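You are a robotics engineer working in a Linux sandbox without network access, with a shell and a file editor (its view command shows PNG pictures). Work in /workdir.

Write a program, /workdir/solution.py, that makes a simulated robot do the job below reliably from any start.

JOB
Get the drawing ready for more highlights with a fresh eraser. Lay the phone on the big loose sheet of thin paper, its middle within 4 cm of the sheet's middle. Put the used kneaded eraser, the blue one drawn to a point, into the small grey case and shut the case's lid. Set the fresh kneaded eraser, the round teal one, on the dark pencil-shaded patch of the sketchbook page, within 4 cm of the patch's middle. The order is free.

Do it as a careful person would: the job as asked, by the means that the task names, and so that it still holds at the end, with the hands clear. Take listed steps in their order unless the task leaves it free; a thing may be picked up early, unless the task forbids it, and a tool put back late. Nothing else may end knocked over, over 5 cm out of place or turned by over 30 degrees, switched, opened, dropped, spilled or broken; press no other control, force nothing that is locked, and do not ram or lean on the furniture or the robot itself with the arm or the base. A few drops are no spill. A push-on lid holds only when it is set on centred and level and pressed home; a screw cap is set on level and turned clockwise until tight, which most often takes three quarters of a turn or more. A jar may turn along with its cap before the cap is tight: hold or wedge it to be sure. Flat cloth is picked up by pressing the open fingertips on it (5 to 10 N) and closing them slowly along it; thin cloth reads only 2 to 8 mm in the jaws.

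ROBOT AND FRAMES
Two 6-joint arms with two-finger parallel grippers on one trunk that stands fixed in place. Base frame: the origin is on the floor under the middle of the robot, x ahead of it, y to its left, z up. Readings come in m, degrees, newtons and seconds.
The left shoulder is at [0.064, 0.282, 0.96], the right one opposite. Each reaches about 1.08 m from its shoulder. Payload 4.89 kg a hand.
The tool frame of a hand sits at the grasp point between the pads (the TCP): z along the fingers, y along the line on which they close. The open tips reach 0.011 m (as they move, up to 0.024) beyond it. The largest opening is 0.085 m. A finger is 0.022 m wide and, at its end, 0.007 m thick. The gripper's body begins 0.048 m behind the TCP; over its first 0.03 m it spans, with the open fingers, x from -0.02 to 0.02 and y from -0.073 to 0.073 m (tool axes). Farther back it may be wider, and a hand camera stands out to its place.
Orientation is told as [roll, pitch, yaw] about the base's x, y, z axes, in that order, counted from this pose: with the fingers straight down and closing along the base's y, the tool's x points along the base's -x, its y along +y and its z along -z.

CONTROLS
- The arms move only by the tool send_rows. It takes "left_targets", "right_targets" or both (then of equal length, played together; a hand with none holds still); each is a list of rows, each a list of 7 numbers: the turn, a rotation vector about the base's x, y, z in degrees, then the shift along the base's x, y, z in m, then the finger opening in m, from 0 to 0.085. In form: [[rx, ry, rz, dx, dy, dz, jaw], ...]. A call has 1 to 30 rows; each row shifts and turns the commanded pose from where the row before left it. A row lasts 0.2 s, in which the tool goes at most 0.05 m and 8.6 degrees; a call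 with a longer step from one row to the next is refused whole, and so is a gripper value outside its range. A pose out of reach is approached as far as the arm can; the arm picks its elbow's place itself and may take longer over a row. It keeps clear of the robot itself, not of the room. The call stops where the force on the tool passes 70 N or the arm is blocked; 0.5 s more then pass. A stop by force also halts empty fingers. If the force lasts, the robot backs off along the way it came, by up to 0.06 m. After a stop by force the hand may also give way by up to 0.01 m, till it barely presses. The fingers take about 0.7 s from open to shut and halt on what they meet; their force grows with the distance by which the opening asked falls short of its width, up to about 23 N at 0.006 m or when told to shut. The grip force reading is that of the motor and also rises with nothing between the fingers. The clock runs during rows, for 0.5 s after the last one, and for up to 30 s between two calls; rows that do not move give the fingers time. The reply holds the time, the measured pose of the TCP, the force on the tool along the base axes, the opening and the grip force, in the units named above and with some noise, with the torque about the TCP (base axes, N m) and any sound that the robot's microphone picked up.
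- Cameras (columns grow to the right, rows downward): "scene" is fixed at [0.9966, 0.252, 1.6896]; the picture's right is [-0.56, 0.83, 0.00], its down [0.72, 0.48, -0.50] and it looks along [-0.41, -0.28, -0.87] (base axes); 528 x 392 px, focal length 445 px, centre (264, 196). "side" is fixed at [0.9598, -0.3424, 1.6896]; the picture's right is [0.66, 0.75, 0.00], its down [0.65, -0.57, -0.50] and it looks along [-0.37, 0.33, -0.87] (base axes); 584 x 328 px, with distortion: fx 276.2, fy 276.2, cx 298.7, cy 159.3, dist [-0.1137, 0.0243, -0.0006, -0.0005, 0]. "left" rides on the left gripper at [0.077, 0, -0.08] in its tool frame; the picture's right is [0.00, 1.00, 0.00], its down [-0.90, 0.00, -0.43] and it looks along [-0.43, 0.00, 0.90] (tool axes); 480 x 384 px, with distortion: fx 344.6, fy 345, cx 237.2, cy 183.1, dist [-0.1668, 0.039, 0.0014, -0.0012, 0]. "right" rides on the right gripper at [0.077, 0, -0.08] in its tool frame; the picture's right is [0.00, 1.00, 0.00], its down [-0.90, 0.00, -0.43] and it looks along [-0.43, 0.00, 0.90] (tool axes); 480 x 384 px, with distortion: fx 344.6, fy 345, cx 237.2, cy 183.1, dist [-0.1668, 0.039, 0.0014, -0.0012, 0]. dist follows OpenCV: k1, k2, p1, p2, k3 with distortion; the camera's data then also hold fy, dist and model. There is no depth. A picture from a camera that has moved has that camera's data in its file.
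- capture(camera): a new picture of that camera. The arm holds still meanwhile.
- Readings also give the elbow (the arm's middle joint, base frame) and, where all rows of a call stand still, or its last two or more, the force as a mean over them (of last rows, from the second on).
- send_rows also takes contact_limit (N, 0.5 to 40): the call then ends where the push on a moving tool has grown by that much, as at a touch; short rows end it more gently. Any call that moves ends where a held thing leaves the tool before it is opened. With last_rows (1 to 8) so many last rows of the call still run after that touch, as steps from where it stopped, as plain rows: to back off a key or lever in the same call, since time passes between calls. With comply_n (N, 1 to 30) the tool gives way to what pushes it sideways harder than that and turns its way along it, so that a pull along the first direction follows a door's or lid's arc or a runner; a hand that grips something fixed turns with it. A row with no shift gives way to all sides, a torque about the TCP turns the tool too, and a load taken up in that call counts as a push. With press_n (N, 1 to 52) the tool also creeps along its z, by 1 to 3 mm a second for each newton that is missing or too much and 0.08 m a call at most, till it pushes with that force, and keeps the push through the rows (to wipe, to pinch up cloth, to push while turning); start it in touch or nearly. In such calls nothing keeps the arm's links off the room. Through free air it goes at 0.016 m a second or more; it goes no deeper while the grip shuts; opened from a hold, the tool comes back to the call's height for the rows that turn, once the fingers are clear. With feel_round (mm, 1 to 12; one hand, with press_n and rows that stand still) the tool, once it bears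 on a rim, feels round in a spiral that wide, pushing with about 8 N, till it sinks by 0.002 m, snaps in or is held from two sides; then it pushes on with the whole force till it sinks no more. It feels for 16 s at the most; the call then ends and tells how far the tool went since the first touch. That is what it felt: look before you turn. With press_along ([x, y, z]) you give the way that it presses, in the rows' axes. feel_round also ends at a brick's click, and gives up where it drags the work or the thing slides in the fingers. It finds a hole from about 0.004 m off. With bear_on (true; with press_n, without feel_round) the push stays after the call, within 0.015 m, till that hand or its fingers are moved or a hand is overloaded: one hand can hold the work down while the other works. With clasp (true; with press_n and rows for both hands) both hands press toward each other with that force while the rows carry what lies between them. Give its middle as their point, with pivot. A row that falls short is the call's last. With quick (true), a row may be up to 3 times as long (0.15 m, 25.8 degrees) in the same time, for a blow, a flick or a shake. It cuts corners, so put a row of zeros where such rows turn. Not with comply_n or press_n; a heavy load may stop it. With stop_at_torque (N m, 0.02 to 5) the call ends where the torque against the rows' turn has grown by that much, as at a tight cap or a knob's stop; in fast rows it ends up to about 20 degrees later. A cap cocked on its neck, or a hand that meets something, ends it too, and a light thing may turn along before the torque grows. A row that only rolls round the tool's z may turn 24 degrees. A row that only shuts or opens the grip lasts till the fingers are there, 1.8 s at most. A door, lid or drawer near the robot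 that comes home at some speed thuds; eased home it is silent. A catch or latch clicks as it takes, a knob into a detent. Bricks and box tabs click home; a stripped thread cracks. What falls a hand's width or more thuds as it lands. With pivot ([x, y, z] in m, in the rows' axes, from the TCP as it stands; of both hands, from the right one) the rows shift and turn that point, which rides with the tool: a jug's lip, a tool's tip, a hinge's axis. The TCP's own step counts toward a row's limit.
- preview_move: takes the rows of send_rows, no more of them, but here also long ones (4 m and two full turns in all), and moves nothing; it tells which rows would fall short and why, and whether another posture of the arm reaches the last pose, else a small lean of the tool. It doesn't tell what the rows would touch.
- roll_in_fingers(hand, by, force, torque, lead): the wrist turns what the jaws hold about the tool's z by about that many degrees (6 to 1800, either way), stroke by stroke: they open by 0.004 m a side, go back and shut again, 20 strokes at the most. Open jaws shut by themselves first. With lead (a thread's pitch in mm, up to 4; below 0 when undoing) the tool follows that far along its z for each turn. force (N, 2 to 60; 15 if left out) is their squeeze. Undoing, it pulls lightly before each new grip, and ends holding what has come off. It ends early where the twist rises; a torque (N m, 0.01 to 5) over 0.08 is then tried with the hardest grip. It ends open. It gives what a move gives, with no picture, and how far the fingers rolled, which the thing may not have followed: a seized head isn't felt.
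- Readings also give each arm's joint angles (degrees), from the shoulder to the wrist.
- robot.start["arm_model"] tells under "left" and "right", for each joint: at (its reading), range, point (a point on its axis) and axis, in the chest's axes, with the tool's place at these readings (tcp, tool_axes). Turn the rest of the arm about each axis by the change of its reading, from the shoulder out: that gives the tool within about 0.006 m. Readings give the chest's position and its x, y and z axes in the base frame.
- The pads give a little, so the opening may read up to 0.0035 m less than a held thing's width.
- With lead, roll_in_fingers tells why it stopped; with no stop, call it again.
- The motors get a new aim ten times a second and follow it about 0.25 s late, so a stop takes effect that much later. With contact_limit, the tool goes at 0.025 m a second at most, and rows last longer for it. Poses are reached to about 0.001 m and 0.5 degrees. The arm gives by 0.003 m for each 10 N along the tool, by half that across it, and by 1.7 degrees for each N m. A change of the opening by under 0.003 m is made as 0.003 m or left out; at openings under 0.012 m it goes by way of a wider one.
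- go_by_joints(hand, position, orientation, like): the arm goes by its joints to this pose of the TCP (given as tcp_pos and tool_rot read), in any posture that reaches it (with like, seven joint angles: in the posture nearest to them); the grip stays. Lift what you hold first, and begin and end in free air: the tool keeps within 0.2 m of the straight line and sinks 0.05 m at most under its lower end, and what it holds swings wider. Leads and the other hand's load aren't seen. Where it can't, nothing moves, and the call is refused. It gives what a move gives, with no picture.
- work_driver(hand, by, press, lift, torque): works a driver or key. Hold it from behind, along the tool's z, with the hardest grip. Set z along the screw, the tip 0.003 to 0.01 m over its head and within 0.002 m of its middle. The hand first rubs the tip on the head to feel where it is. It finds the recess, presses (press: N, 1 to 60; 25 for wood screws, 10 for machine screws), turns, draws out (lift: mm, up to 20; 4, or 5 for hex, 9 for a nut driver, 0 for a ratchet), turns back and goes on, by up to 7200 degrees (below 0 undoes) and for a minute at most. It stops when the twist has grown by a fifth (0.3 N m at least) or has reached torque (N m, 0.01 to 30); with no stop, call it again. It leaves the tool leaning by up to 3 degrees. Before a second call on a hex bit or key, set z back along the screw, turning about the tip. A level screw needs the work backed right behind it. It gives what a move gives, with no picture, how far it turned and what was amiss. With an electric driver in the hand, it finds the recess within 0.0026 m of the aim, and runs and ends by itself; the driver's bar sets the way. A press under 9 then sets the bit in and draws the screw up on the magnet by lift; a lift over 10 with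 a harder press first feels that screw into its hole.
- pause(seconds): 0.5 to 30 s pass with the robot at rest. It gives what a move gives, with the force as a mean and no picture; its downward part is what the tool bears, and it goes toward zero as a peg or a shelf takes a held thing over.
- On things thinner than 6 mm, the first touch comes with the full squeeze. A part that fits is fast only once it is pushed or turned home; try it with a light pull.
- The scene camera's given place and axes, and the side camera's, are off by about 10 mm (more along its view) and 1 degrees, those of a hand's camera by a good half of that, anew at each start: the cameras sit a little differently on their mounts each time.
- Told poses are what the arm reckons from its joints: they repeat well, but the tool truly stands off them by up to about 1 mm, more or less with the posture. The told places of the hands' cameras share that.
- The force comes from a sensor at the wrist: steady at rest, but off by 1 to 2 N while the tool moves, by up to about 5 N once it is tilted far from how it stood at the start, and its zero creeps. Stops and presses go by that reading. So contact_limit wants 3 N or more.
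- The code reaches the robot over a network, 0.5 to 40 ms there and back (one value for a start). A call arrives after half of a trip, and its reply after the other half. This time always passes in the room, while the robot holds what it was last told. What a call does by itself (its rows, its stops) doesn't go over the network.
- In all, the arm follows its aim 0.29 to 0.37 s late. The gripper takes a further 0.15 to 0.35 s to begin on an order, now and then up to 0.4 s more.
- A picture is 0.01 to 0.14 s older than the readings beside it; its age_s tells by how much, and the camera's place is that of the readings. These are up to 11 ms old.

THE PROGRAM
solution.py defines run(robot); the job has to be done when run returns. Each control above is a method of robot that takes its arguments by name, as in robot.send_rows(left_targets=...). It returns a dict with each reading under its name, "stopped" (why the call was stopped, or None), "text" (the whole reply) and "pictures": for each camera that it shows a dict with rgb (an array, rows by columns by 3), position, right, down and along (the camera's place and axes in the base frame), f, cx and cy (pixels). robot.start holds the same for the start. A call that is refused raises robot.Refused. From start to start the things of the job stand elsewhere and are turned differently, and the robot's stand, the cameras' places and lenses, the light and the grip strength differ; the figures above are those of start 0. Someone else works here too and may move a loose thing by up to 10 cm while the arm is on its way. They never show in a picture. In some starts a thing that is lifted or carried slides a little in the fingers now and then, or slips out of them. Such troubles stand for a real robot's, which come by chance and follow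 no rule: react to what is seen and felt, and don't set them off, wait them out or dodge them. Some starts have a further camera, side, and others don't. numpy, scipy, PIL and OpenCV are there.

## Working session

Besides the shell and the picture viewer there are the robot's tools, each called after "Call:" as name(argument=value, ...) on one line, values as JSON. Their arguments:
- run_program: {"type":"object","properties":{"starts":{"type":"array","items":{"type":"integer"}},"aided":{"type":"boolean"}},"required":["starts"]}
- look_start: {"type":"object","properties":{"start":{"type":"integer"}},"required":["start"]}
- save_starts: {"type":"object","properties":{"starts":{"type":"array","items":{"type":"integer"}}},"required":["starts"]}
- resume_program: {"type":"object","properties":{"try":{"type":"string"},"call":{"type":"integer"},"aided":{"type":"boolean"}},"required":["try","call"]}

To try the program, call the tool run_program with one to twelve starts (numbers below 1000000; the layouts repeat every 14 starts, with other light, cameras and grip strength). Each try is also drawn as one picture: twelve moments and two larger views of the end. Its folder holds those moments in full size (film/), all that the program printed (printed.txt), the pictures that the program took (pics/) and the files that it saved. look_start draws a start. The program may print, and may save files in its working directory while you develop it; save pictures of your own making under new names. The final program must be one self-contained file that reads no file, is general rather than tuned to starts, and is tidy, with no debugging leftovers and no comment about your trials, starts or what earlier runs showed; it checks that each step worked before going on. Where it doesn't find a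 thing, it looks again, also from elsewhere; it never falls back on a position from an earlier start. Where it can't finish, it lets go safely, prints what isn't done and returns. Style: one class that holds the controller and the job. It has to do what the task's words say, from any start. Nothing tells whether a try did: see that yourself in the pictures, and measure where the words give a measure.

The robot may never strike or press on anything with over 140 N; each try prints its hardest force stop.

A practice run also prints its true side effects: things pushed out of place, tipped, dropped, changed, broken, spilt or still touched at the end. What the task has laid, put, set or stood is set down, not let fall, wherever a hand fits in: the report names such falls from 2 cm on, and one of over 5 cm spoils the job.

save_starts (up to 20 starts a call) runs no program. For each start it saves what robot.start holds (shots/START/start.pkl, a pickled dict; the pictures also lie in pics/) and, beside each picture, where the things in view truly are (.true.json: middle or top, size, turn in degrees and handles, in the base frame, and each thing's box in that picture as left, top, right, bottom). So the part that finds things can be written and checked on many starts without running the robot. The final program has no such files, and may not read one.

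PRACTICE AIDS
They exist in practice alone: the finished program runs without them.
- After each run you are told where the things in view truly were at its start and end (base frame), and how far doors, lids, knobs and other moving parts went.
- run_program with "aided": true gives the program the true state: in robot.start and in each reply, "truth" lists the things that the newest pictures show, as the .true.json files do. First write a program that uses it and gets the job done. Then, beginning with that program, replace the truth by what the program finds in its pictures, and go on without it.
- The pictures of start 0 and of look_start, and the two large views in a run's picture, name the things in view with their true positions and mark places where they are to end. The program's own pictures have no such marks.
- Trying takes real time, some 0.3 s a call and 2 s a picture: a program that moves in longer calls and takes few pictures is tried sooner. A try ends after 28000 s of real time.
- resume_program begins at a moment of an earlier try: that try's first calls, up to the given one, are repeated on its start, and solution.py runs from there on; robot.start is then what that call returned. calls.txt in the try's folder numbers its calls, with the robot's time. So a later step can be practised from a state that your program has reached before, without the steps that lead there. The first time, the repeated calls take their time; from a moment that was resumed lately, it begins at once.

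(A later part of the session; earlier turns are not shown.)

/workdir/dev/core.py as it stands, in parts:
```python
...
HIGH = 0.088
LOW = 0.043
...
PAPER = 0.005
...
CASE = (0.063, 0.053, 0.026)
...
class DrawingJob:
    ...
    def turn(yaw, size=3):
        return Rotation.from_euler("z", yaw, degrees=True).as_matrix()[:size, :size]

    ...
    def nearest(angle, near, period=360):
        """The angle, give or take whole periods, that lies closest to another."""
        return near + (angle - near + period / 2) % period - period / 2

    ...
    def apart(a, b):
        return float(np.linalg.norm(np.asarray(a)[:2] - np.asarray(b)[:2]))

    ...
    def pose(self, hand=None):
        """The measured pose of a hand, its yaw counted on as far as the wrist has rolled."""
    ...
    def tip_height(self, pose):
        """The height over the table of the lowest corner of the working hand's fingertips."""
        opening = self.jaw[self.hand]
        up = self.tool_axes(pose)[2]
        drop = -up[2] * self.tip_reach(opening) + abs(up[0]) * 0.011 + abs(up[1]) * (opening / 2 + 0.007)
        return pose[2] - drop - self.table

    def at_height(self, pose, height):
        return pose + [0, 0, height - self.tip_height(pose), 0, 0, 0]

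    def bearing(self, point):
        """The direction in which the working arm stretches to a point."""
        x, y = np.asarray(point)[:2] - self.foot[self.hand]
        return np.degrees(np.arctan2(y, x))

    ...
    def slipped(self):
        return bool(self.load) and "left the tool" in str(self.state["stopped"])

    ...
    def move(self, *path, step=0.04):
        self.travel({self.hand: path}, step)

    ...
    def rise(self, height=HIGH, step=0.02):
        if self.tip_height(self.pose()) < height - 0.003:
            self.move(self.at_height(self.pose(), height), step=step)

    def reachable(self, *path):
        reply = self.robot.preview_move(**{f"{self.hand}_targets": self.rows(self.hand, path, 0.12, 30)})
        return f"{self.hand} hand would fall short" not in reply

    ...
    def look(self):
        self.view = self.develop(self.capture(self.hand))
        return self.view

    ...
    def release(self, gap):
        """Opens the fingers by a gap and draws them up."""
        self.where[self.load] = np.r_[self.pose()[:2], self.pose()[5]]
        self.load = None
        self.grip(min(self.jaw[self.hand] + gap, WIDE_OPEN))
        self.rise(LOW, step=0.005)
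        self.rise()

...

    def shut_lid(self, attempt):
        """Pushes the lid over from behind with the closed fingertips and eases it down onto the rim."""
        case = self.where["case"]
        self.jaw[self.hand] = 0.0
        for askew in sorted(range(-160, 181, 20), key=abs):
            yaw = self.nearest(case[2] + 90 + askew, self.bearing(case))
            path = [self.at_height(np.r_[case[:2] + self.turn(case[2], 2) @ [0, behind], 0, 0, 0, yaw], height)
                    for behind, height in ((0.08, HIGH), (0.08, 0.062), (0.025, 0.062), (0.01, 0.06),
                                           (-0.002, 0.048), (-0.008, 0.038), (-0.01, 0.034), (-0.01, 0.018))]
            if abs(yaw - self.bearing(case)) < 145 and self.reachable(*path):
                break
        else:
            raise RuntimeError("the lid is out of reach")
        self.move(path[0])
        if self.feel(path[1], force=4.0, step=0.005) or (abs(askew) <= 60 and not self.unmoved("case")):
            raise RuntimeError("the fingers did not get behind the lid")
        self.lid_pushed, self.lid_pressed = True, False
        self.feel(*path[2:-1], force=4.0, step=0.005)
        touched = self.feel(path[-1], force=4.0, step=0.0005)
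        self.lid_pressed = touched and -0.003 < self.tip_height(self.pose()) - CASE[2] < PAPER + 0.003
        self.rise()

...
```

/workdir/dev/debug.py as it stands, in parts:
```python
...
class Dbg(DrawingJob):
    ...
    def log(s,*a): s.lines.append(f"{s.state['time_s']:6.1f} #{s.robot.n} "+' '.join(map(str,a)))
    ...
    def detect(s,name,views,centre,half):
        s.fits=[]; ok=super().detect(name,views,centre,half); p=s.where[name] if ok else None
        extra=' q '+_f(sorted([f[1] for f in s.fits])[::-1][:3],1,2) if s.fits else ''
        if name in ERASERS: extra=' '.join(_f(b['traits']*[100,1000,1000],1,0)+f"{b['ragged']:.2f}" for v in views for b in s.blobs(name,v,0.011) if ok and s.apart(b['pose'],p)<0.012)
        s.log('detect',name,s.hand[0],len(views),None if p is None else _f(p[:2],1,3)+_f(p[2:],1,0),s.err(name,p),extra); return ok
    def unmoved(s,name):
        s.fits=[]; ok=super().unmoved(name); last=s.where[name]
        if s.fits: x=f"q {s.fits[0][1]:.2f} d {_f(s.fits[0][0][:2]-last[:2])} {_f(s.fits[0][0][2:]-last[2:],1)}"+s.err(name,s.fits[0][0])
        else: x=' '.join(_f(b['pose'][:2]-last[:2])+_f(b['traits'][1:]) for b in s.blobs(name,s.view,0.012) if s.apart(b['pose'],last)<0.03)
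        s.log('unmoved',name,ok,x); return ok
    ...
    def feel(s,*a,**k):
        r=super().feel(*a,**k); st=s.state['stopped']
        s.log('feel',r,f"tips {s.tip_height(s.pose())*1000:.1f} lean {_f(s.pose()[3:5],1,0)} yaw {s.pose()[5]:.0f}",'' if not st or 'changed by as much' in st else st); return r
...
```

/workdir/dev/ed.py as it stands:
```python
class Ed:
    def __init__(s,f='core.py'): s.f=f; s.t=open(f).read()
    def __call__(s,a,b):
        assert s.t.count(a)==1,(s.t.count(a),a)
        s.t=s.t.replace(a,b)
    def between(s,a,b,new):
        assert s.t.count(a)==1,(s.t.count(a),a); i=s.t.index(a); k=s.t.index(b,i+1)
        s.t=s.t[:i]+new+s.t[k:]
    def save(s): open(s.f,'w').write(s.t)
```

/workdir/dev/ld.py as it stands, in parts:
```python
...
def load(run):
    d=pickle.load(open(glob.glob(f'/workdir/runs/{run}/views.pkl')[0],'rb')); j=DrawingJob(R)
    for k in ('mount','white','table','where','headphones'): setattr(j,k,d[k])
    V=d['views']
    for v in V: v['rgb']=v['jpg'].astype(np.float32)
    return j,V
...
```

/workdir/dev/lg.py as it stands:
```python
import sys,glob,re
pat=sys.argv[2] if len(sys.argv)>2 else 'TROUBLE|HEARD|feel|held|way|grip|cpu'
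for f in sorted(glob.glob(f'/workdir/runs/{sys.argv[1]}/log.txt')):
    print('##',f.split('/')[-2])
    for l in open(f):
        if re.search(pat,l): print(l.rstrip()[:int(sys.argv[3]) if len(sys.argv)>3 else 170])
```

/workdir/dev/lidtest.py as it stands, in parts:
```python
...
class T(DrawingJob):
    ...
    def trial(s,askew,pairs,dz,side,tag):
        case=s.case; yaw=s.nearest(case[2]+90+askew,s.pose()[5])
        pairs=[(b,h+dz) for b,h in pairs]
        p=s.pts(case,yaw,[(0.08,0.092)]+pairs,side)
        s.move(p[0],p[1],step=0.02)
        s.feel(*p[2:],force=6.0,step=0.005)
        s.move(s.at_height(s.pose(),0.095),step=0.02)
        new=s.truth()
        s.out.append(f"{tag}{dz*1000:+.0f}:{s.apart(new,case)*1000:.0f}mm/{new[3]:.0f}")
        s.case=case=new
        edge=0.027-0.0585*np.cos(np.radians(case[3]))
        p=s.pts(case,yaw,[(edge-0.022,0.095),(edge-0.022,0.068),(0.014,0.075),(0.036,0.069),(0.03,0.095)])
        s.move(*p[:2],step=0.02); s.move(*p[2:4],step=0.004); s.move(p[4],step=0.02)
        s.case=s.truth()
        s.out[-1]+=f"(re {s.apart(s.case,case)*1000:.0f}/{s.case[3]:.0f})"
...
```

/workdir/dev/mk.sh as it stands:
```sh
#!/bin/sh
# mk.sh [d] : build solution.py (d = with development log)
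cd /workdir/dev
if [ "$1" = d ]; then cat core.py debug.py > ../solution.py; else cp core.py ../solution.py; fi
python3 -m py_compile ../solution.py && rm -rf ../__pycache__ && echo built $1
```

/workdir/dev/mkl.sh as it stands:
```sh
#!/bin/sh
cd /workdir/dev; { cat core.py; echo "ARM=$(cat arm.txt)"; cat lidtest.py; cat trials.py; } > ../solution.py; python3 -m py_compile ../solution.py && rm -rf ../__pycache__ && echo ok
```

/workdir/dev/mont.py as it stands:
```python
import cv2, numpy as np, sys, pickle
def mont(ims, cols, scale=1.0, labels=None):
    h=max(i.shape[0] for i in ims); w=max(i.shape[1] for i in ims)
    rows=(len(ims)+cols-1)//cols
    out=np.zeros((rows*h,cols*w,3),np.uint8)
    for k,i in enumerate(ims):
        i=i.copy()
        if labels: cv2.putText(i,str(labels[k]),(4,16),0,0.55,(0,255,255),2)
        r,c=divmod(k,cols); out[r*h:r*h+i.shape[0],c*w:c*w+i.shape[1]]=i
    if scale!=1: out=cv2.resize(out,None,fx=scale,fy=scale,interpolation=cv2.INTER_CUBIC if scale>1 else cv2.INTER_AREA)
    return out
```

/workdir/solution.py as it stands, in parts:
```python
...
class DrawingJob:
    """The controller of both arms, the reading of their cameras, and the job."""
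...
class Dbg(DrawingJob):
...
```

```bash
cd /workdir/dev; sed -n 8,62p ../runs/031_start401/log.txt | cut -c1-220; cat ld.py
```

```text
  32.5 #25 detect fresh eraser r 4 [0.844 0.229][22]  err [-1.6 -0.3] [43 25 24]0.04
  32.5 #25 == prepare True
  38.8 #28 detect case r 1 [0.281 -0.159][144 120]  err [-0.1 -0.6] 1.2  q [0.97 0.37 0.27]
  38.8 #28 == eraser_stowed False
  43.5 #31 detect used eraser r 1 [0.645 -0.166][114]  err [-0.2 0.3] [26 45 24]0.08
  46.1 #34 unmoved used eraser True [0.3 0.4][44.4 23.3]
  49.7 #35 feel True tips 5.2 lean [-0 0] yaw -66 
  51.0 #37 unmoved used eraser True [0.3 0.1][46.2 23.0]
  53.0 #38 grip 24.0 0.0244 0.0
  54.9 #39 grip 19.0 0.0167 3.5
  54.9 #42 grip settled 2.33
  61.0 #44 grip lifted used eraser 1.4
  61.0 #44 held [-28.6 -6.3][20.6 6.9] F 1.4 true [-0.8 -0.1 -17.5]
  61.0 #45 way twist 132 yaw -84 off [0.0 0.0]
  65.4 #46 grip carried used eraser 1.4
  65.4 #47 unmoved case True q 0.74 d [-0.9 0.1] [-0.4 -0.7] err [-1.0 -0.5] 0.8
  65.4 #47 held [-28.3 -6.8][21.6 6.8] F 1.4 true [-0.6 0.1 -17.8]
  65.4 #48 way twist 132 yaw -84 off [0.0 0.3]
  67.4 #50 unmoved case True q 0.58 d [-0.8 -0.2] [-0.2 -0.2] err [-0.9 -0.8] 1.0
  71.3 #51 feel True tips 2.7 lean [-0 0] yaw -84 
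  74.5 #53 grip 24.0 0.0244 0.0
  78.9 #55 == stow_eraser None
  84.0 #58 detect case r 1 [0.281 -0.158][144 120]  err [-0.3 -0.4] 0.2  q [0.96 0.40 0.36]
  84.0 #58 == eraser_stowed True
  85.6 #61 detect case r 1 [0.281 -0.159][144 120]  err [-0.0 -0.6] 0.2  q [0.98 0.38 0.34]
  85.6 #61 == lid_shut False
  92.4 #64 feel False tips 83.8 lean [-0 0] yaw 194 
  92.4 #65 unmoved case True q 0.91 d [-1.0 1.4] [0.3 -0.1] err [-1.0 0.9] 0.5
  98.0 #66 feel False tips 34.7 lean [-0 0] yaw 194 
 106.1 #68 feel False tips 17.5 lean [-0 0] yaw 194 
 108.0 #69 == shut_lid None
 113.3 #72 detect case r 1 [0.275 -0.169][236 -12]  err [-27.4 -39.5] 91.8  q [0.79 0.73 0.69]
 113.3 #72 == lid_shut False
 120.0 #75 feel False tips 62.2 lean [-0 0] yaw -34 
 120.0 #76 unmoved case True q 0.61 d [-1.6 2.5] [-1.7 -0.3] err [-29.0 -37.0] 90.1
 125.4 #77 feel False tips 34.3 lean [0 -0] yaw -34 
 133.3 #79 feel False tips 18.1 lean [0 -0] yaw -34 
 135.2 #80 == shut_lid None
 138.9 #83 detect case r 1 [0.274 -0.170][235 -12]  err [-28.3 -40.0] 91.3  q [0.75 0.75 0.73]
 138.9 #83 == lid_shut False
 145.3 #86 feel False tips 62.1 lean [0 0] yaw -34 
 145.3 #87 unmoved case True q 0.63 d [-0.4 2.9] [-1.3 -0.2] err [-28.8 -37.0] 90.0
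 150.9 #88 feel False tips 34.1 lean [-0 0] yaw -35 
 158.9 #90 feel False tips 17.4 lean [-0 0] yaw -34 
 160.8 #91 == shut_lid None
 164.5 #94 detect case r 1 [0.274 -0.170][236 -12]  err [-28.3 -40.3] 91.6  q [0.79 0.79 0.76]
 164.5 #94 == lid_shut False
 171.1 #97 feel False tips 61.5 lean [0 -0] yaw -34 
 171.1 #98 unmoved case True q 0.63 d [-0.7 3.4] [-1.5 -0.3] err [-29.0 -36.9] 90.1
 176.6 #99 feel False tips 33.4 lean [-0 0] yaw -34 
 184.2 #101 feel False tips 17.9 lean [0 0] yaw -35 
 186.1 #102 == shut_lid None
 189.8 #105 detect case r 1 [0.273 -0.170][54 -14]  err [-28.6 -40.4] -89.8  q [0.80 0.79 0.78]
 189.8 #105 == lid_shut False
 196.6 #108 feel False tips 61.7 lean [-0 0] yaw 144 
import pickle,glob,numpy as np,cv2,sys
from core import *
from mont import mont
NAMES={'phone':'mobile phone','case':'eraser case','used eraser':'pointed kneaded eraser','fresh eraser':'round kneaded eraser'}
class R: start=pickle.load(open('/workdir/shots/0/start.pkl','rb')); Refused=KeyError
def load(run):
    d=pickle.load(open(glob.glob(f'/workdir/runs/{run}/views.pkl')[0],'rb')); j=DrawingJob(R)
    for k in ('mount','white','table','where','headphones'): setattr(j,k,d[k])
    V=d['views']
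    for v in V: v['rgb']=v['jpg'].astype(np.float32)
    return j,V
def show(j,v,things=(),gain=1.3,blobs=False):
    im=np.clip(v['rgb'][...,::-1]*gain,0,255).astype(np.uint8).copy()
    for n,p in things:
        for px in j.silhouette(n,p,v)[1]: cv2.circle(im,tuple(int(round(x)) for x in px),0,(255,0,255),1)
    return im
if __name__=='__main__':
    j,V=load(sys.argv[1]); a,b=int(sys.argv[2]),int(sys.argv[3]); sc=float(sys.argv[4]) if len(sys.argv)>4 else 0.65
    W=[v for v in V if a<=v['n']<=b]
    cv2.imwrite('a.png',mont([show(j,v) for v in W],min(len(W),int(1560/480/sc)),sc,[f"{v['n']}{v['hand'][0]}" for v in W]))
```

```bash
cd /workdir/dev; python3 lg.py '031_start4[01][61]' 'TROUBLE|HEARD|feel|held|grip|==' 170
```

```text
## 031_start401
  32.5 #25 == prepare True
  38.8 #28 == eraser_stowed False
  49.7 #35 feel True tips 5.2 lean [-0 0] yaw -66
  53.0 #38 grip 24.0 0.0244 0.0
  54.9 #39 grip 19.0 0.0167 3.5
  54.9 #42 grip settled 2.33
  61.0 #44 grip lifted used eraser 1.4
  61.0 #44 held [-28.6 -6.3][20.6 6.9] F 1.4 true [-0.8 -0.1 -17.5]
  65.4 #46 grip carried used eraser 1.4
  65.4 #47 held [-28.3 -6.8][21.6 6.8] F 1.4 true [-0.6 0.1 -17.8]
  71.3 #51 feel True tips 2.7 lean [-0 0] yaw -84
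  74.5 #53 grip 24.0 0.0244 0.0
  78.9 #55 == stow_eraser None
  84.0 #58 == eraser_stowed True
  85.6 #61 == lid_shut False
  92.4 #64 feel False tips 83.8 lean [-0 0] yaw 194
  98.0 #66 feel False tips 34.7 lean [-0 0] yaw 194
 106.1 #68 feel False tips 17.5 lean [-0 0] yaw 194
 108.0 #69 == shut_lid None
 113.3 #72 == lid_shut False
 120.0 #75 feel False tips 62.2 lean [-0 0] yaw -34
 125.4 #77 feel False tips 34.3 lean [0 -0] yaw -34
 133.3 #79 feel False tips 18.1 lean [0 -0] yaw -34
 135.2 #80 == shut_lid None
 138.9 #83 == lid_shut False
 145.3 #86 feel False tips 62.1 lean [0 0] yaw -34
 150.9 #88 feel False tips 34.1 lean [-0 0] yaw -35
 158.9 #90 feel False tips 17.4 lean [-0 0] yaw -34
 160.8 #91 == shut_lid None
 164.5 #94 == lid_shut False
 171.1 #97 feel False tips 61.5 lean [0 -0] yaw -34
 176.6 #99 feel False tips 33.4 lean [-0 0] yaw -34
 184.2 #101 feel False tips 17.9 lean [0 0] yaw -35
 186.1 #102 == shut_lid None
 189.8 #105 == lid_shut False
 196.6 #108 feel False tips 61.7 lean [-0 0] yaw 144
 202.0 #110 feel False tips 34.2 lean [-0 -0] yaw 144
 210.0 #112 feel False tips 17.5 lean [-0 -0] yaw 144
 211.9 #113 == shut_lid None
 215.8 #116 == lid_shut False
 222.5 #119 feel False tips 62.6 lean [0 -0] yaw 144
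 228.1 #121 feel False tips 33.3 lean [-0 0] yaw 144
 235.6 #123 feel False tips 17.6 lean [0 -0] yaw 144
 237.5 #124 == shut_lid None
 241.4 #127 == lid_shut False
 245.9 #131 == phone_laid False
 254.6 #138 feel True tips 6.0 lean [-0 -0] yaw -0
 258.6 #141 grip 70.5 0.0788 41.2
 260.4 #142 grip lifted phone 41.4
 264.0 #144 grip carried phone 41.0
 266.7 #145 feel True tips 5.4 lean [-0 -0] yaw -1
 268.6 #146 grip 85.0 0.0851 0.1
 272.7 #148 == lay_phone None
 275.3 #152 == phone_laid True
 284.6 #157 == eraser_set False
 294.4 #165 feel True tips 1.3 lean [0 0] yaw -14
 297.6 #168 grip 30.5 0.0304 0.1
 299.3 #169 grip 25.5 0.0255 1.8
 299.3 #172 grip settled 1.13
 305.7 #174 grip lifted fresh eraser 1.1
 310.4 #176 grip carried fresh eraser 1.1
 314.1 #177 feel True tips 6.7 lean [-0 0] yaw -45
 316.0 #178 grip 40.5 0.0407 0.1
 320.2 #180 == set_eraser None
 321.9 #184 == eraser_set True
 321.9 #184 == eraser_stowed True
 325.0 #187 == lid_shut False
 329.9 #191 == phone_laid True
 332.8 #195 == eraser_set True
 337.8 #196 == park None
## 031_start406
  31.6 #25 == prepare True
  38.0 #28 == eraser_stowed False
  49.1 #35 feel True tips 5.0 lean [0 0] yaw -64
  52.2 #38 grip 24.0 0.0243 0.1
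  54.3 #39 grip 19.0 0.0285 0.0
  54.3 #42 grip settled 0.9
  59.9 #43 grip 22.5 0.0224 0.0
  61.7 #44 grip 17.5 0.0184 1.8
  61.7 #47 grip settled 1.5
  67.8 #49 grip lifted used eraser 1.4
  67.8 #49 held [-26.6 -6.9][22.1 8.0] F 1.4 true [0.8 0.0 -18.1]
  76.0 #52 grip carried used eraser 1.4
  76.0 #53 held [-26.5 -7.1][21.0 7.9] F 1.4 true [-0.1 -0.8 -19.0]
  82.0 #57 feel True tips 2.1 lean [0 -0] yaw 131
  82.8 #58 TROUBLE stow_eraser RuntimeError('stopped in row 3 (right hand): the held thing left the tool; the commanded pose is now the measured one')
  84.7 #59 grip 32.5 0.0328 0.0
  92.6 #64 == eraser_stowed True
  94.1 #67 == lid_shut False
  98.4 #70 feel False tips 61.8 lean [0 0] yaw 92
 103.8 #72 feel False tips 33.8 lean [0 0] yaw 92
 103.8 #73 HEARD heard: thud
 107.7 #73 feel True tips 27.7 lean [0 0] yaw 92
 109.5 #74 == shut_lid None
 111.8 #77 == lid_shut True
 115.7 #80 == phone_laid False
 124.3 #87 feel True tips 6.3 lean [-0 0] yaw 3
 127.4 #90 grip 70.5 0.0787 19.9
 129.2 #91 grip lifted phone 19.4
 131.2 #93 grip carried phone 0.2
 131.2 #93 TROUBLE lay_phone RuntimeError('stopped in row 8 (right hand): the held thing left the tool; the commanded pose is now the measured one')
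 132.8 #94 grip 85.0 0.0851 0.1
 138.3 #99 == phone_laid False
 146.9 #106 feel True tips 5.9 lean [0 -0] yaw 3
 150.2 #109 grip 70.5 0.0787 16.2
 152.0 #110 grip lifted phone 15.6
 153.5 #112 grip carried phone 16.4
 156.1 #113 feel True tips 6.4 lean [-0 -0] yaw 3
 157.7 #114 grip 85.0 0.0851 0.0
 161.7 #116 == lay_phone None
 164.2 #119 == phone_laid True
 173.5 #124 == eraser_set False
 183.4 #132 feel True tips 1.0 lean [0 0] yaw -17
 186.5 #135 grip 30.5 0.0304 0.1
 188.3 #136 grip 25.5 0.0259 1.5
 188.3 #139 grip settled 1.23
 194.6 #141 grip lifted fresh eraser 1.1
 200.2 #143 grip carried fresh eraser 1.4
 203.6 #144 feel True tips 6.5 lean [0 0] yaw -52
 205.5 #145 grip 40.5 0.0408 0.2
 209.7 #147 == set_eraser None
 211.4 #151 == eraser_set True
 211.4 #151 == eraser_stowed True
 214.4 #154 == lid_shut True
 218.1 #158 == phone_laid True
 221.0 #162 == eraser_set True
 226.2 #163 == park None
## 031_start411
  32.7 #25 == prepare True
  39.3 #28 == eraser_stowed False
  50.5 #35 feel True tips 5.3 lean [-0 -0] yaw -68
  53.7 #38 grip 24.0 0.0243 0.0
  55.4 #39 grip 19.0 0.0199 1.6
  55.4 #42 grip settled 1.03
  61.6 #44 grip lifted used eraser 1.2
  61.6 #44 held [-26.4 -8.2][22.5 8.3] F 1.2 true [1.1 -0.1 -19.2]
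  66.9 #46 grip carried used eraser 1.3
  66.9 #47 held [-27.4 -8.1][21.1 8.4] F 1.3 true [0.6 -0.9 -19.1]
  72.9 #51 feel True tips 1.9 lean [-0 -0] yaw 44
  73.5 #52 TROUBLE stow_eraser RuntimeError('stopped in row 2 (right hand): the held thing left the tool; the commanded pose is now the measured one')
  75.2 #53 grip 34.0 0.0336 0.1
  81.5 #58 == eraser_stowed True
  83.1 #61 == lid_shut False
  87.1 #64 feel False tips 62.1 lean [-0 -0] yaw 80
  92.5 #66 feel False tips 33.6 lean [-0 -0] yaw 80
  96.4 #67 feel True tips 28.0 lean [-0 -0] yaw 80
  98.3 #68 == shut_lid None
 100.3 #71 == lid_shut True
 104.6 #75 == phone_laid False
 113.0 #82 feel True tips 6.4 lean [0 0] yaw -2
 116.3 #85 grip 70.5 0.0788 21.0
 118.0 #86 grip lifted phone 20.7
 120.3 #88 grip carried phone 21.2
 122.9 #89 feel True tips 6.5 lean [0 -0] yaw -1
 124.6 #90 grip 85.0 0.0851 0.1
 128.8 #92 == lay_phone None
 131.4 #96 == phone_laid True
 140.7 #101 == eraser_set False
 150.6 #109 feel True tips 0.8 lean [-0 -0] yaw -17
 154.1 #112 grip 30.5 0.0304 0.1
 156.0 #113 grip 25.5 0.026 1.6
 156.0 #116 grip settled 1.27
 162.4 #118 grip lifted fresh eraser 1.1
 167.2 #120 grip carried fresh eraser 0.6
 170.8 #121 feel True tips 5.1 lean [0 -0] yaw -47
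 172.7 #122 grip 40.5 0.0409 0.1
 177.1 #124 == set_eraser None
 178.9 #128 == eraser_set True
 178.9 #128 == eraser_stowed True
 182.3 #131 == lid_shut True
 186.7 #135 == phone_laid True
 189.5 #139 == eraser_set True
 194.8 #140 == park None
```

```bash
cd /workdir/dev; python3 - <<'E'
import pickle,numpy as np
d=pickle.load(open('../runs/031_start401/views.pkl','rb'))
for n in (62,63,64,66,67,68):
    k,kw,rep=d['calls'][n-1]
    print('==',n,k,{a:(len(b) if isinstance(b,list) else b) for a,b in kw.items()})
    for a,b in kw.items():
        if isinstance(b,list) and n in(62,64): print(np.round(np.array(b),4))
    print(rep['text'][:900])
print(d['calls'][61][2].keys())
E
python3 - <<'E'
import glob,re
for f in sorted(glob.glob('/workdir/runs/*/log.txt')):
    for l in open(f):
        m=re.search(r'feel False tips ([\d.]+)',l)
        if m:
            t=float(m.group(1))
            if not(60<t<64 or 32<t<36.5 or 16<t<20): print(f.split('/')[-2],l.strip())
E
```

```text
== 62 preview_move {'right_targets': 12}
[[ 8.88140e+00  4.24260e+00  2.74456e+01 -1.22000e-02 -1.65000e-02
  -5.20000e-03  0.00000e+00]
 [ 7.60380e+00  2.76140e+00  2.80124e+01 -1.22000e-02 -1.65000e-02
  -5.20000e-03  0.00000e+00]
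 [ 6.30330e+00  1.25360e+00  2.84401e+01 -1.22000e-02 -1.65000e-02
  -5.20000e-03  0.00000e+00]
 [ 4.98630e+00 -2.73300e-01  2.87263e+01 -1.22000e-02 -1.65000e-02
  -5.20000e-03  0.00000e+00]
 [ 3.65940e+00 -1.81160e+00  2.88698e+01 -1.22000e-02 -1.65000e-02
  -5.20000e-03  0.00000e+00]
 [ 0.00000e+00  0.00000e+00  0.00000e+00  0.00000e+00  0.00000e+00
  -2.60000e-02  0.00000e+00]
 [ 0.00000e+00  0.00000e+00  0.00000e+00  3.22000e-02  4.46000e-02
   0.00000e+00  0.00000e+00]
 [ 0.00000e+00  0.00000e+00  0.00000e+00  8.80000e-03  1.22000e-02
  -2.00000e-03  0.00000e+00]
 [ 0.00000e+00  0.00000e+00  0.00000e+00  7.00000e-03  9.70000e-03
  -1.20000e-02  0.00000e+00]
 [ 0.00000e+00  0.00000e+00  0.00000e+00  3.50000e-03  4.90000e-03
  -1.00000e-02  0.00000e+00]
 [ 0.00000e+00  0.00000e+00  0.00000e+00  1.20000e-03  1.60000e-03
  -4.00000e-03  0.00000e+00]
 [ 0.00000e+00  0.00000e+00  0.00000e+00  0.00000e+00  0.00000e+00
  -1.60000e-02  0.00000e+00]]
every row is in reach
== 63 send_rows {'right_targets': 23}
time_s: 91.3
left_tcp_pos: [0.4504, 0.5496, 1.0494]
left_tool_rot: [-0.2, -0.1, 0.1]
left_ft_force: [0.1, -0.1, -0.2]
left_mean force: [0.28, -0.03, -0.18]
left_moment: [-0.01, 0.01, 0.04]
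left_width: 0.0851
left_grasp_force: 0.0
left_joint angles: [-37.5, -12.9, 0.0, 115.0, 102.1, 89.8, -37.5]
left_elbow: [-0.011, 0.3569, 1.374]
right_tcp_pos: [0.2328, -0.2215, 0.8719]
right_tool_rot: [0.3, -0.3, -165.9]
right_ft_force: [0.3, 0.6, 0.1]
right_mean force: [0.39, 0.58, -0.3]
right_moment: [-0.1, 0.06, 0.02]
right_width: 0.0
right_grasp_force: 31.5
right_joint angles: [18.6, -27.0, 0.0, 151.9, 124.5, 90.3, -175.5]
right_elbow: [-0.125, -0.475, 1.3391]
right joints allow a turn about the tool's z of: [350.0, 0.0]
chest position: [0.0001, 0.0, 0.9601]
chest axes: [[1.0, 0.0, 0.0], [0.0, 1.0, 0.0], [0.0, 0.0, 1.0]]
== 64 send_rows {'right_targets': 6, 'contact_limit': 4.0}
[[ 0.0607 -0.0362  0.0122  0.0002 -0.0003 -0.0044  0.    ]
 [ 0.0607 -0.0363  0.0122  0.0002 -0.0003 -0.0044  0.    ]
 [ 0.0607 -0.0363  0.0122  0.0002 -0.0003 -0.0044  0.    ]
 [ 0.0607 -0.0363  0.0122  0.0002 -0.0003 -0.0044  0.    ]
 [ 0.0607 -0.0363  0.0122  0.0002 -0.0003 -0.0044  0.    ]
 [ 0.0607 -0.0363  0.0122  0.0002 -0.0003 -0.0044  0.    ]]
time_s: 92.4
left_tcp_pos: [0.4504, 0.5496, 1.0494]
left_tool_rot: [-0.2, -0.1, 0.1]
left_ft_force: [0.1, 0.0, -0.1]
left_moment: [-0.02, 0.01, 0.04]
left_width: 0.0851
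left_grasp_force: 0.0
left_joint angles: [-37.5, -12.9, 0.0, 115.0, 102.1, 89.8, -37.5]
left_elbow: [-0.011, 0.3569, 1.374]
right_tcp_pos: [0.233, -0.2217, 0.8672]
right_tool_rot: [0.3, -0.3, -165.9]
right_ft_force: [-0.6, 0.6, 0.0]
right_moment: [-0.08, -0.08, 0.01]
right_width: 0.0
right_grasp_force: 31.8
right_joint angles: [18.7, -26.2, 0.0, 152.4, 125.9, 90.3, -175.4]
right_elbow: [-0.12, -0.4731, 1.3412]
right hand out of reach, approached as far as the arm can: row 2 (row 2: joint 6 at its end (1 is at the shoulder); short by 0.005 m and 1.0 degrees)
right joints allow a turn about the tool's z of: [350.0, 0.0]
chest position: [0.0001, 0.0, 0.9601]
chest axes: [[1.0, 0.0, 0.0], [0.0, 1.0, 0.0], [0.0, 0.0, 1.0]]
== 66 send_rows {'right_targets': 24, 'contact_limit': 4.0}
time_s: 98.0
left_tcp_pos: [0.4504, 0.5496, 1.0494]
left_tool_rot: [-0.2, -0.1, 0.1]
left_ft_force: [0.3, 0.0, -0.1]
left_moment: [-0.01, 0.03, 0.03]
left_width: 0.0851
left_grasp_force: 0.1
left_joint angles: [-37.5, -12.9, 0.0, 115.0, 102.1, 89.8, -37.5]
left_elbow: [-0.011, 0.3569, 1.374]
right_tcp_pos: [0.2881, -0.1502, 0.818]
right_tool_rot: [0.0, -0.1, -165.9]
right_ft_force: [-0.1, 0.0, 0.2]
right_moment: [-0.01, -0.02, 0.03]
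right_width: 0.0
right_grasp_force: 31.7
right_joint angles: [27.5, 1.0, 0.0, 144.9, 145.8, 90.0, -166.7]
right_elbow: [0.063, -0.4099, 1.385]
right joints allow a turn about the tool's z of: [340.0, 0.0]
chest position: [0.0001, 0.0, 0.9601]
chest axes: [[1.0, 0.0, 0.0], [0.0, 1.0, 0.0], [0.0, 0.0, 1.0]]
== 67 send_rows {'right_targets': 30, 'contact_limit': 4.0}
time_s: 104.7
left_tcp_pos: [0.4504, 0.5497, 1.0494]
left_tool_rot: [-0.2, -0.1, 0.1]
left_ft_force: [0.2, -0.1, -0.1]
left_moment: [0.01, 0.02, 0.04]
left_width: 0.0851
left_grasp_force: 0.1
left_joint angles: [-37.5, -12.9, 0.0, 115.0, 102.1, 89.8, -37.5]
left_elbow: [-0.011, 0.3569, 1.374]
right_tcp_pos: [0.2883, -0.1505, 0.8028]
right_tool_rot: [0.0, -0.1, -165.9]
right_ft_force: [-0.1, 0.4, 0.7]
right_moment: [-0.07, 0.0, 0.02]
right_width: 0.0
right_grasp_force: 31.3
right_joint angles: [27.5, 4.1, 0.0, 145.8, 149.8, 90.0, -166.6]
right_elbow: [0.0839, -0.3999, 1.384]
right joints allow a turn about the tool's z of: [340.0, 0.0]
chest position: [0.0001, 0.0, 0.9601]
chest axes: [[1.0, 0.0, 0.0], [0.0, 1.0, 0.0], [0.0, 0.0, 1.0]]
== 68 send_rows {'right_targets': 4, 'contact_limit': 4.0}
time_s: 106.1
left_tcp_pos: [0.4504, 0.5496, 1.0494]
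left_tool_rot: [-0.2, -0.1, 0.1]
left_ft_force: [0.4, -0.1, -0.2]
left_moment: [0.0, 0.04, 0.04]
left_width: 0.0851
left_grasp_force: 0.0
left_joint angles: [-37.5, -12.9, 0.0, 115.0, 102.1, 89.8, -37.5]
left_elbow: [-0.011, 0.3569, 1.374]
right_tcp_pos: [0.2882, -0.1505, 0.8008]
right_tool_rot: [0.0, -0.1, -165.9]
right_ft_force: [0.0, 0.1, 0.0]
right_moment: [-0.03, -0.01, 0.02]
right_width: 0.0
right_grasp_force: 31.1
right_joint angles: [27.5, 4.5, 0.0, 145.9, 150.2, 90.0, -166.6]
right_elbow: [0.086, -0.3991, 1.3839]
right joints allow a turn about the tool's z of: [340.0, 0.0]
chest position: [0.0001, 0.0, 0.9601]
chest axes: [[1.0, 0.0, 0.0], [0.0, 1.0, 0.0], [0.0, 0.0, 1.0]]
dict_keys(['stopped', 'text', 'every row is in reach', 'truth'])
013_start5 88.7 #61 feel False tips 2.8 lean [-0 -0] yaw 54
031_start401 92.4 #64 feel False tips 83.8 lean [-0 0] yaw 194
```

```bash
cd /workdir/dev; python3 - <<'E'
import glob,re,collections
n=0
for f in sorted(glob.glob('/workdir/runs/*/log.txt')):
    L=open(f).read().split('\n')
    for i,l in enumerate(L):
        m=re.search(r'feel True tips ([-\d.]+)',l)
        if m:
            n+=1; t=float(m.group(1))
            if not(t<9.5 or 26<t<30): print(f.split('/')[-2],l.strip()[:100],'|',L[i-1][:60],'|',L[i+1][:60])
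print(n)
E
python3 - <<'E'
import pickle,numpy as np,glob
for f in sorted(glob.glob('/workdir/runs/031*/views.pkl')):
    d=pickle.load(open(f,'rb'))
    print(f,[ (i+1,l[:110]) for i,(k,kw,r) in enumerate(d['calls']) for l in r['text'].split('\n') if k=='send_rows' and 'out of reach' in l])
    print([r['stopped'][:140] for k,kw,r in d['calls'] if r.get('stopped')][:2])
    print(max(abs(r[h+'_joint angles'][6]) for k,kw,r in d['calls'] if k=='send_rows' for h in('left','right')))
s=pickle.load(open('/workdir/shots/0/start.pkl','rb')); print(s['arm_model']['right']['range'])
E
```

```text
012_start5 107.4 #121 feel True tips 16.6 lean [-0 -0] yaw -1 |  100.6 #117 grip 70.5 0.0788 30.0 |  109.3 #122 grip 85.0 0.0852 0.1
016_start111 121.5 #94 feel True tips 16.9 lean [0 0] yaw 9 |  118.7 #93 unmoved phone True q 0.60 d [2.1 0.9] [-9.7] err  |  121.5 #94 TROUBLE lay_phone RuntimeError('the fingers did n
017_start201 159.1 #115 feel True tips 9.7 lean [0 -0] yaw -47 |  148.9 #110 grip 20.8 0.0219 3.2 |  161.1 #116 grip 35.8 0.0357 0.1
019_start210 146.0 #105 feel True tips 20.0 lean [0 -0] yaw 4 |  139.2 #101 grip 70.5 0.0789 33.5 |  147.8 #106 grip 85.0 0.0853 0.1
024_start210 134.9 #100 feel True tips 16.1 lean [0 0] yaw 3 |  133.0 #99 grip carried phone 34.0 |  136.7 #101 grip 85.0 0.0853 0.0
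448
/workdir/runs/031_start401/views.pkl [(64, 'right hand out of reach, approached as far as the arm can: row 2 (row 2: joint 6 at its end (1 is at the shoul')]
["stopped in row 15 (right hand): the force on the tool changed by as much as was asked; the commanded pose now lies on the row's line, as far", "stopped in row 16 (right hand): the force on the tool changed by as much as was asked; the commanded pose now lies on the row's line, as far"]
175.5
/workdir/runs/031_start406/views.pkl []
["stopped in row 15 (right hand): the force on the tool changed by as much as was asked; the commanded pose now lies on the row's line, as far", 'stopped in row 4 (right hand): the held thing left the tool; the commanded pose is now the measured one']
104.0
/workdir/runs/031_start411/views.pkl []
["stopped in row 15 (right hand): the force on the tool changed by as much as was asked; the commanded pose now lies on the row's line, as far", "stopped in row 16 (right hand): the force on the tool changed by as much as was asked; the commanded pose now lies on the row's line, as far"]
104.0
[[-170.0, 170.0], [-95.0, 112.0], [0.0, 0.0], [2.0, 164.0], [-66.0, 273.0], [-170.0, 170.0], [-175.0, 175.0]]
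```

```bash
cd /workdir/dev; python3 - <<'E'
from ed import Ed
rep=Ed()
rep('''    def travel(self, paths, step=0.04):''','''    def check_arrival(self, hand, goal):
        if np.linalg.norm(self.pose(hand)[:3] - goal[:3]) > 0.006:
            raise RuntimeError(f"the {hand} hand fell short of its goal")

    def travel(self, paths, step=0.04):''')
rep('''        for hand, path in paths.items():
            if np.linalg.norm(self.pose(hand)[:3] - path[-1][:3]) > 0.006:
                raise RuntimeError(f"the {hand} hand fell short of its goal")
''','''        for hand, path in paths.items():
            self.check_arrival(hand, path[-1])
''')
rep('''            raise RuntimeError(stopped)
        return bool(stopped)
''','''            raise RuntimeError(stopped)
        if not stopped:
            self.check_arrival(self.hand, path[-1])
        return bool(stopped)
''')
rep('''    def reachable(self, *path):
        reply =''','''    def reachable(self, *path):
        """Whether the working hand can follow a path, with some of its wrist's roll to spare at both ends."""
        roll = np.array([0, 0, 0, 0, 0, 12])
        path = [path[0] + roll, path[0] - roll, *path, path[-1] + roll, path[-1] - roll]
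        reply =''')
rep('''    def release(self, gap):
        """Opens the fingers by a gap and draws them up."""
''','''    def release(self):
        """Opens the fingers, for the used eraser no wider than the case allows, and draws them up."""
        gap = 0.005 if self.load == "used eraser" else 0.015
''')
rep('''-0.002))
        self.release(0.015)''','''-0.002))
        self.release()''')
rep('''        if self.slipped():
            self.release(0.015)''','''        if self.slipped():
            self.release()''')
rep("self.release(0.005)","self.release()")
rep.between('''        """Pushes the lid over from behind''','''    def phone_laid''','''        """Pushes the lid over from behind with the closed fingertips, along its arc, and eases it onto the rim."""
        case = self.where["case"]
        self.jaw[self.hand] = 0.0
        for askew in sorted(range(-160, 181, 20), key=abs):
            yaw = self.nearest(case[2] + 90 + askew, self.bearing(case))
            path = [self.at_height(np.r_[case[:2] + self.turn(case[2], 2) @ [0, behind], 0, 0, 0, yaw], height)
                    for behind, height in LID_PUSH]
            if self.reachable(*path):
                break
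        else:
            raise RuntimeError("the lid is out of reach")
        self.move(path[0])
        if self.feel(path[1], force=4.0, step=0.005) or (abs(askew) <= 60 and not self.unmoved("case")):
            raise RuntimeError("the fingers did not get behind the lid")
        self.lid_pushed, self.lid_pressed = True, False
        if self.feel(*path[2:-1], force=4.0, step=0.005) and self.tip_height(self.pose()) > LOW:
            raise RuntimeError("the lid stuck on its way")
        touched = self.feel(path[-1], force=4.0, step=0.0005)
        self.lid_pressed = touched and -0.003 < self.tip_height(self.pose()) - CASE[2] < PAPER + 0.003
        self.rise()

''')
rep('''LID_OPEN = 120.0
''','''LID_OPEN = 120.0
''')
rep('''# The share of its outline''','''# The way of the fingertips that shut the lid: how far behind the case's middle, and how high over the table.
LID_PUSH = ((0.08, HIGH), (0.08, 0.067), (0.067, 0.067), (0.053, 0.072), (0.038, 0.074), (0.022, 0.069),
            (0.009, 0.06), (-0.002, 0.048), (-0.008, 0.038), (-0.01, 0.034), (-0.01, 0.018))
# The share of its outline''')
rep.save()
E
cat > trials.py <<'E'
HAND='right'
NEW=list(LID_PUSH[1:5])+[(0.03,0.0715)]
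BAD=[(0.08,0.074),(0.025,0.062)]
TRIALS=[(12,NEW,dz,sd,'n') for dz,sd in ((0,0),(0.002,0.003),(-0.002,-0.003),(0.004,0),(-0.004,0),(-0.006,0.005),(0.001,0),(-0.001,0),(0.003,-0.005),(-0.003,0))]
TRIALS=[(-12,)+t[1:] for t in TRIALS]+[(-12,BAD,dz,0,'bad') for dz in (0,0.001)]
E
./mkl.sh
```

```text
ok
```

Call:
resume_program(try="028_start401", call=67, aided=true)

```text
start 401: the program ran to its end; ended at 268 s after 98 calls; force stops 0; side effects: eraser case was pushed out of place; picture: runs/032_start401/film.png
truly, at the start (base frame, m): mobile phone middle [0.649, -0.034, 0.771], turned -91.0 degrees; sketchbook middle [0.764, -0.051, 0.763], turned -91.0 degrees; pointed kneaded eraser middle [0.645, -0.166, 0.772]; eraser case middle [0.281, -0.158, 0.773], turned 143.0 degrees; eraser case lid middle [0.256, -0.192, 0.812], turned to 120.0 degrees (shut 0.0, open 120.0); round kneaded eraser middle [0.846, 0.229, 0.769]; headphones power key middle [0.652, 0.261, 0.831], slid to -0.0 (shut 0.0, open 0.001); plain ear cup middle [0.58, 0.249, 0.801], turned to 0.0 degrees (shut 0.0, open 95.0); keyed ear cup middle [0.672, 0.271, 0.8], turned to 0.0 degrees (shut 0.0, open 95.0); folding headphones middle [0.618, 0.262, 0.784], turned -90.0 degrees; white eraser chip middle [0.616, 0.202, 0.762], turned -90.0 degrees; clear wrapper middle [0.852, 0.233, 0.761], its own corners [[0.836, 0.252, 0.76], [0.827, 0.214, 0.76], [0.869, 0.215, 0.761], [0.873, 0.256, 0.762]], 100% lying open; thin paper sheet middle [0.76, 0.005, 0.765], its own corners [[0.554, 0.159, 0.764], [0.535, -0.118, 0.765], [0.972, -0.149, 0.765], [0.964, 0.13, 0.765]], 100% lying open; plain wooden pencil middle [0.889, 0.174, 0.763], turned 175.0 degrees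; phone volume key middle [0.688, -0.073, 0.771], slid to -0.0 (shut 0.0, open 0.001)
truly, at the end (base frame, m): mobile phone middle [0.649, -0.034, 0.771], turned -91.0 degrees; sketchbook middle [0.764, -0.051, 0.763], turned -91.0 degrees; pointed kneaded eraser middle [0.317, -0.11, 0.769]; eraser case middle [0.317, -0.11, 0.773], turned 143.0 degrees; eraser case lid middle [0.292, -0.143, 0.812], turned to 119.6 degrees (shut 0.0, open 120.0); round kneaded eraser middle [0.846, 0.229, 0.769]; folding headphones middle [0.618, 0.262, 0.784], turned -90.0 degrees; plain ear cup middle [0.58, 0.249, 0.801], turned to 0.0 degrees (shut 0.0, open 95.0); keyed ear cup middle [0.672, 0.271, 0.8], turned to 0.0 degrees (shut 0.0, open 95.0)
truly, parts that move: eraser case lid turns from 0 (shut) to 120 (open) degrees: 120 at the start, 69.1 to 120 on the way, 119.6 at the end; headphones power key slides from 0 (shut) to 1 (open) mm: -0 at the start, -0 to -0 on the way, -0 at the end; plain ear cup turns from 0 (shut) to 95 (open) degrees: 0 at the start, 0 to 0 on the way, 0 at the end; keyed ear cup turns from 0 (shut) to 95 (open) degrees: 0 at the start, 0 to 0 on the way, 0 at the end; phone volume key slides from 0 (shut) to 1 (open) mm: -0 at the start, -0 to -0 on the way, -0 at the end
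askew -39
n+0:1mm/79(re 0/115) n+2:1mm/78(re 0/114) n-2:0mm/76(re 0/115) n+4:0mm/75(re 0/116) n-4:0mm/77(re 0/114) n-6:1mm/76(re 0/114) n+1:0mm/78(re 0/114) n-1:0mm/77(re 0/115) n+3:0mm/78(re 0/115) n-3:0mm/76(re 0/115) bad+0:1mm/69(re 0/115) bad+1:56mm/120(re 0/120)
```

```bash
cd /workdir/dev; python3 - <<'E'
from ed import Ed
rep=Ed()
rep.between("LID_PUSH = (","# The share of its","""LID_PUSH = ((0.08, HIGH), (0.08, 0.066), (0.068, 0.066), (0.053, 0.073), (0.038, 0.075), (0.022, 0.069),
            (0.009, 0.06), (-0.002, 0.048), (-0.008, 0.038), (-0.01, 0.034), (-0.01, 0.018))
""")
rep('''        if self.feel(*path[2:-1], force=4.0, step=0.005) and self.tip_height(self.pose()) > LOW:
            raise RuntimeError("the lid stuck on its way")
''','''        if self.feel(*path[2:5], force=4.0, step=0.005) or self.case_slid():
            raise RuntimeError("the lid did not come upright")
        if self.feel(*path[5:-1], force=4.0, step=0.005) and self.tip_height(self.pose()) > LOW:
            raise RuntimeError("the lid stuck on its way down")
''')
rep('''    def shut_lid(self, attempt):''','''    def case_slid(self):
        """Whether a new picture, from where the hand is, shows the case away from where it stood."""
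        last = self.where["case"]
        return self.detect("case", [self.look()], last, 0.05) and self.apart(self.where["case"], last) > 0.008

    def shut_lid(self, attempt):''')
rep.save()
rep=Ed('lidtest.py')
rep("(0.036,0.069)","(0.0405+0.011-max(0.011*abs(np.cos(np.radians(askew)))+0.007*abs(np.sin(np.radians(askew))),0),0.069)")
rep.save()
E
cat > trials.py <<'E'
HAND='right'
NEW=list(LID_PUSH[1:5])+[(0.03,0.072)]
rng=np.random.default_rng(1)
TRIALS=[(a,NEW,rng.uniform(-0.005,0.004),rng.uniform(-0.003,0.003),f'a{a}') for a in (0,0,0,0,0,0,0,0,-10,-20,-20,-40,-40,-60,-80,-90,-100,-120,-140,-160,-180,-180,-90,0)]
E
./mkl.sh; awk '{printf "%s:%s:%s ",$1,$2,substr($4,1,4)}' ../runs/028_start410/calls.txt | cut -c600-1200
```

```text
ok
end 49:68.0:capt 50:68.0:prev 51:74.7:send 52:76.2:send 53:76.2:capt 54:76.3:prev 55:78.1:send 56:78.1:capt 57:82.0:send 58:83.3:send 59:85.2:send 60:87.9:send 61:89.5:send 62:89.5:prev 63:91.4:send 64:91.4:capt 65:91.6:prev 66:92.9:send 67:92.9:capt 68:93.1:prev 69:96.1:send 70:98.0:send 71:98.0:capt 72:103.5:send 73:106.9:send 74:108.6:send 75:108.6:prev 76:111.6:send 77:111.6:capt 78:112.6:prev 79:112.6:prev 80:115.6:send 81:115.7:capt 82:115.9:prev 83:118.0:send 84:118.0:capt 85:118.1:prev 86:120.4:send 87:120.4:capt 88:124.0:send 89:125.2:send 90:125.2:capt 91:127.2:send 92:128.8:send 93:1
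```

Call:
resume_program(try="028_start410", call=71, aided=true)

```text
start 410: the program ran to its end; ended at 436 s after 194 calls; force stops 0; side effects: none; picture: runs/033_start410/film.png
truly, at the start (base frame, m): mobile phone middle [0.649, -0.084, 0.771], turned -91.0 degrees; sketchbook middle [0.764, -0.101, 0.763], turned -91.0 degrees; pointed kneaded eraser middle [0.645, -0.216, 0.772]; eraser case middle [0.372, 0.009, 0.773], turned 24.0 degrees; eraser case lid middle [0.355, 0.047, 0.812], turned to 120.0 degrees (shut 0.0, open 120.0); round kneaded eraser middle [0.846, 0.178, 0.769]; headphones power key middle [0.652, 0.211, 0.831], slid to -0.0 (shut 0.0, open 0.001); plain ear cup middle [0.58, 0.199, 0.801], turned to 0.0 degrees (shut 0.0, open 95.0); phone power key middle [0.66, -0.123, 0.771], slid to -0.0 (shut 0.0, open 0.001); keyed ear cup middle [0.672, 0.22, 0.8], turned to 0.0 degrees (shut 0.0, open 95.0); phone volume key middle [0.688, -0.124, 0.771], slid to -0.0 (shut 0.0, open 0.001); folding headphones middle [0.618, 0.212, 0.784], turned -90.0 degrees; white eraser chip middle [0.616, 0.152, 0.762], turned -90.0 degrees; thin paper sheet middle [0.76, -0.045, 0.765], its own corners [[0.555, 0.108, 0.764], [0.535, -0.168, 0.765], [0.972, -0.199, 0.765], [0.964, 0.08, 0.765]], 100% lying open; clear wrapper middle [0.852, 0.183, 0.761], its own corners [[0.836, 0.202, 0.76], [0.827, 0.164, 0.76], [0.869, 0.165, 0.761], [0.874, 0.206, 0.762]], 100% lying open; plain wooden pencil middle [0.889, 0.124, 0.763], turned 175.0 degrees
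truly, at the end (base frame, m): mobile phone middle [0.649, -0.084, 0.771], turned -91.0 degrees; sketchbook middle [0.764, -0.101, 0.763], turned -91.0 degrees; pointed kneaded eraser middle [0.376, 0.001, 0.769]; eraser case middle [0.375, 0.001, 0.773], turned 23.0 degrees; eraser case lid middle [0.359, 0.039, 0.812], turned to 120.0 degrees (shut 0.0, open 120.0); round kneaded eraser middle [0.846, 0.178, 0.769]; plain ear cup middle [0.58, 0.199, 0.801], turned to 0.0 degrees (shut 0.0, open 95.0); white eraser chip middle [0.616, 0.152, 0.762], turned -90.0 degrees; folding headphones middle [0.618, 0.212, 0.784], turned -90.0 degrees; headphones power key middle [0.652, 0.211, 0.831], slid to -0.0 (shut 0.0, open 0.001); keyed ear cup middle [0.672, 0.22, 0.8], turned to 0.0 degrees (shut 0.0, open 95.0); thin paper sheet middle [0.76, -0.045, 0.765], its own corners [[0.555, 0.108, 0.764], [0.535, -0.168, 0.765], [0.972, -0.199, 0.765], [0.964, 0.08, 0.765]], 100% lying open
truly, parts that move: eraser case lid turns from 0 (shut) to 120 (open) degrees: 120 at the start, 75.2 to 120 on the way, 120 at the end; headphones power key slides from 0 (shut) to 1 (open) mm: -0 at the start, -0 to -0 on the way, -0 at the end; plain ear cup turns from 0 (shut) to 95 (open) degrees: 0 at the start, 0 to 0 on the way, 0 at the end; phone power key slides from 0 (shut) to 1 (open) mm: -0 at the start, -0 to -0 on the way, -0 at the end; keyed ear cup turns from 0 (shut) to 95 (open) degrees: 0 at the start, 0 to 0 on the way, 0 at the end; phone volume key slides from 0 (shut) to 1 (open) mm: -0 at the start, -0 to -0 on the way, -0 at the end
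askew 0
a0-0:0mm/79(re 0/120) a0-4:0mm/78(re 0/120) a0-2:0mm/78(re 0/120) a0+2:0mm/81(re 0/120) a0-0:0mm/80(re 0/120) a0+2:0mm/79(re 0/120) a0-2:1mm/79(re 0/120) a0-2:0mm/78(re 0/120) a-10-4:0mm/77(re 0/120) a-20-3:0mm/77(re 0/120) a-20+2:0mm/79(re 0/120) a-40-1:1mm/79(re 0/119) a-40+4:0mm/78(re 0/119) a-60-0:0mm/78(re 0/120) a-80-4:0mm/78(re 0/120) a-90-0:2mm/81(re 0/120) a-100+1:2mm/80(re 0/120) a-120+1:2mm/79(re 0/118) a-140-5:0mm/75(re 0/119) a-160-1:0mm/77(re 0/120) a-180+1:0mm/79(re 0/120) a-180+0:0mm/79(re 0/120) a-90+3:0mm/81(re 0/120) a0-0:1mm/79(re 1/120)
```

```bash
cd /workdir/dev; ./mk.sh d; cat >> ../solution.py <<'E'
_GOOD=LID_PUSH
_old=DrawingJob.shut_lid
def _bad(s,attempt):
    global LID_PUSH
    LID_PUSH=_GOOD if attempt else ((0.08,HIGH),(0.08,0.076),(0.068,0.0735),(0.053,0.070),(0.038,0.0665))+_GOOD[5:]
    return _old(s,attempt)
_bad.__name__='shut_lid'
Dbg.shut_lid=_bad
E
```

```text
built d
```

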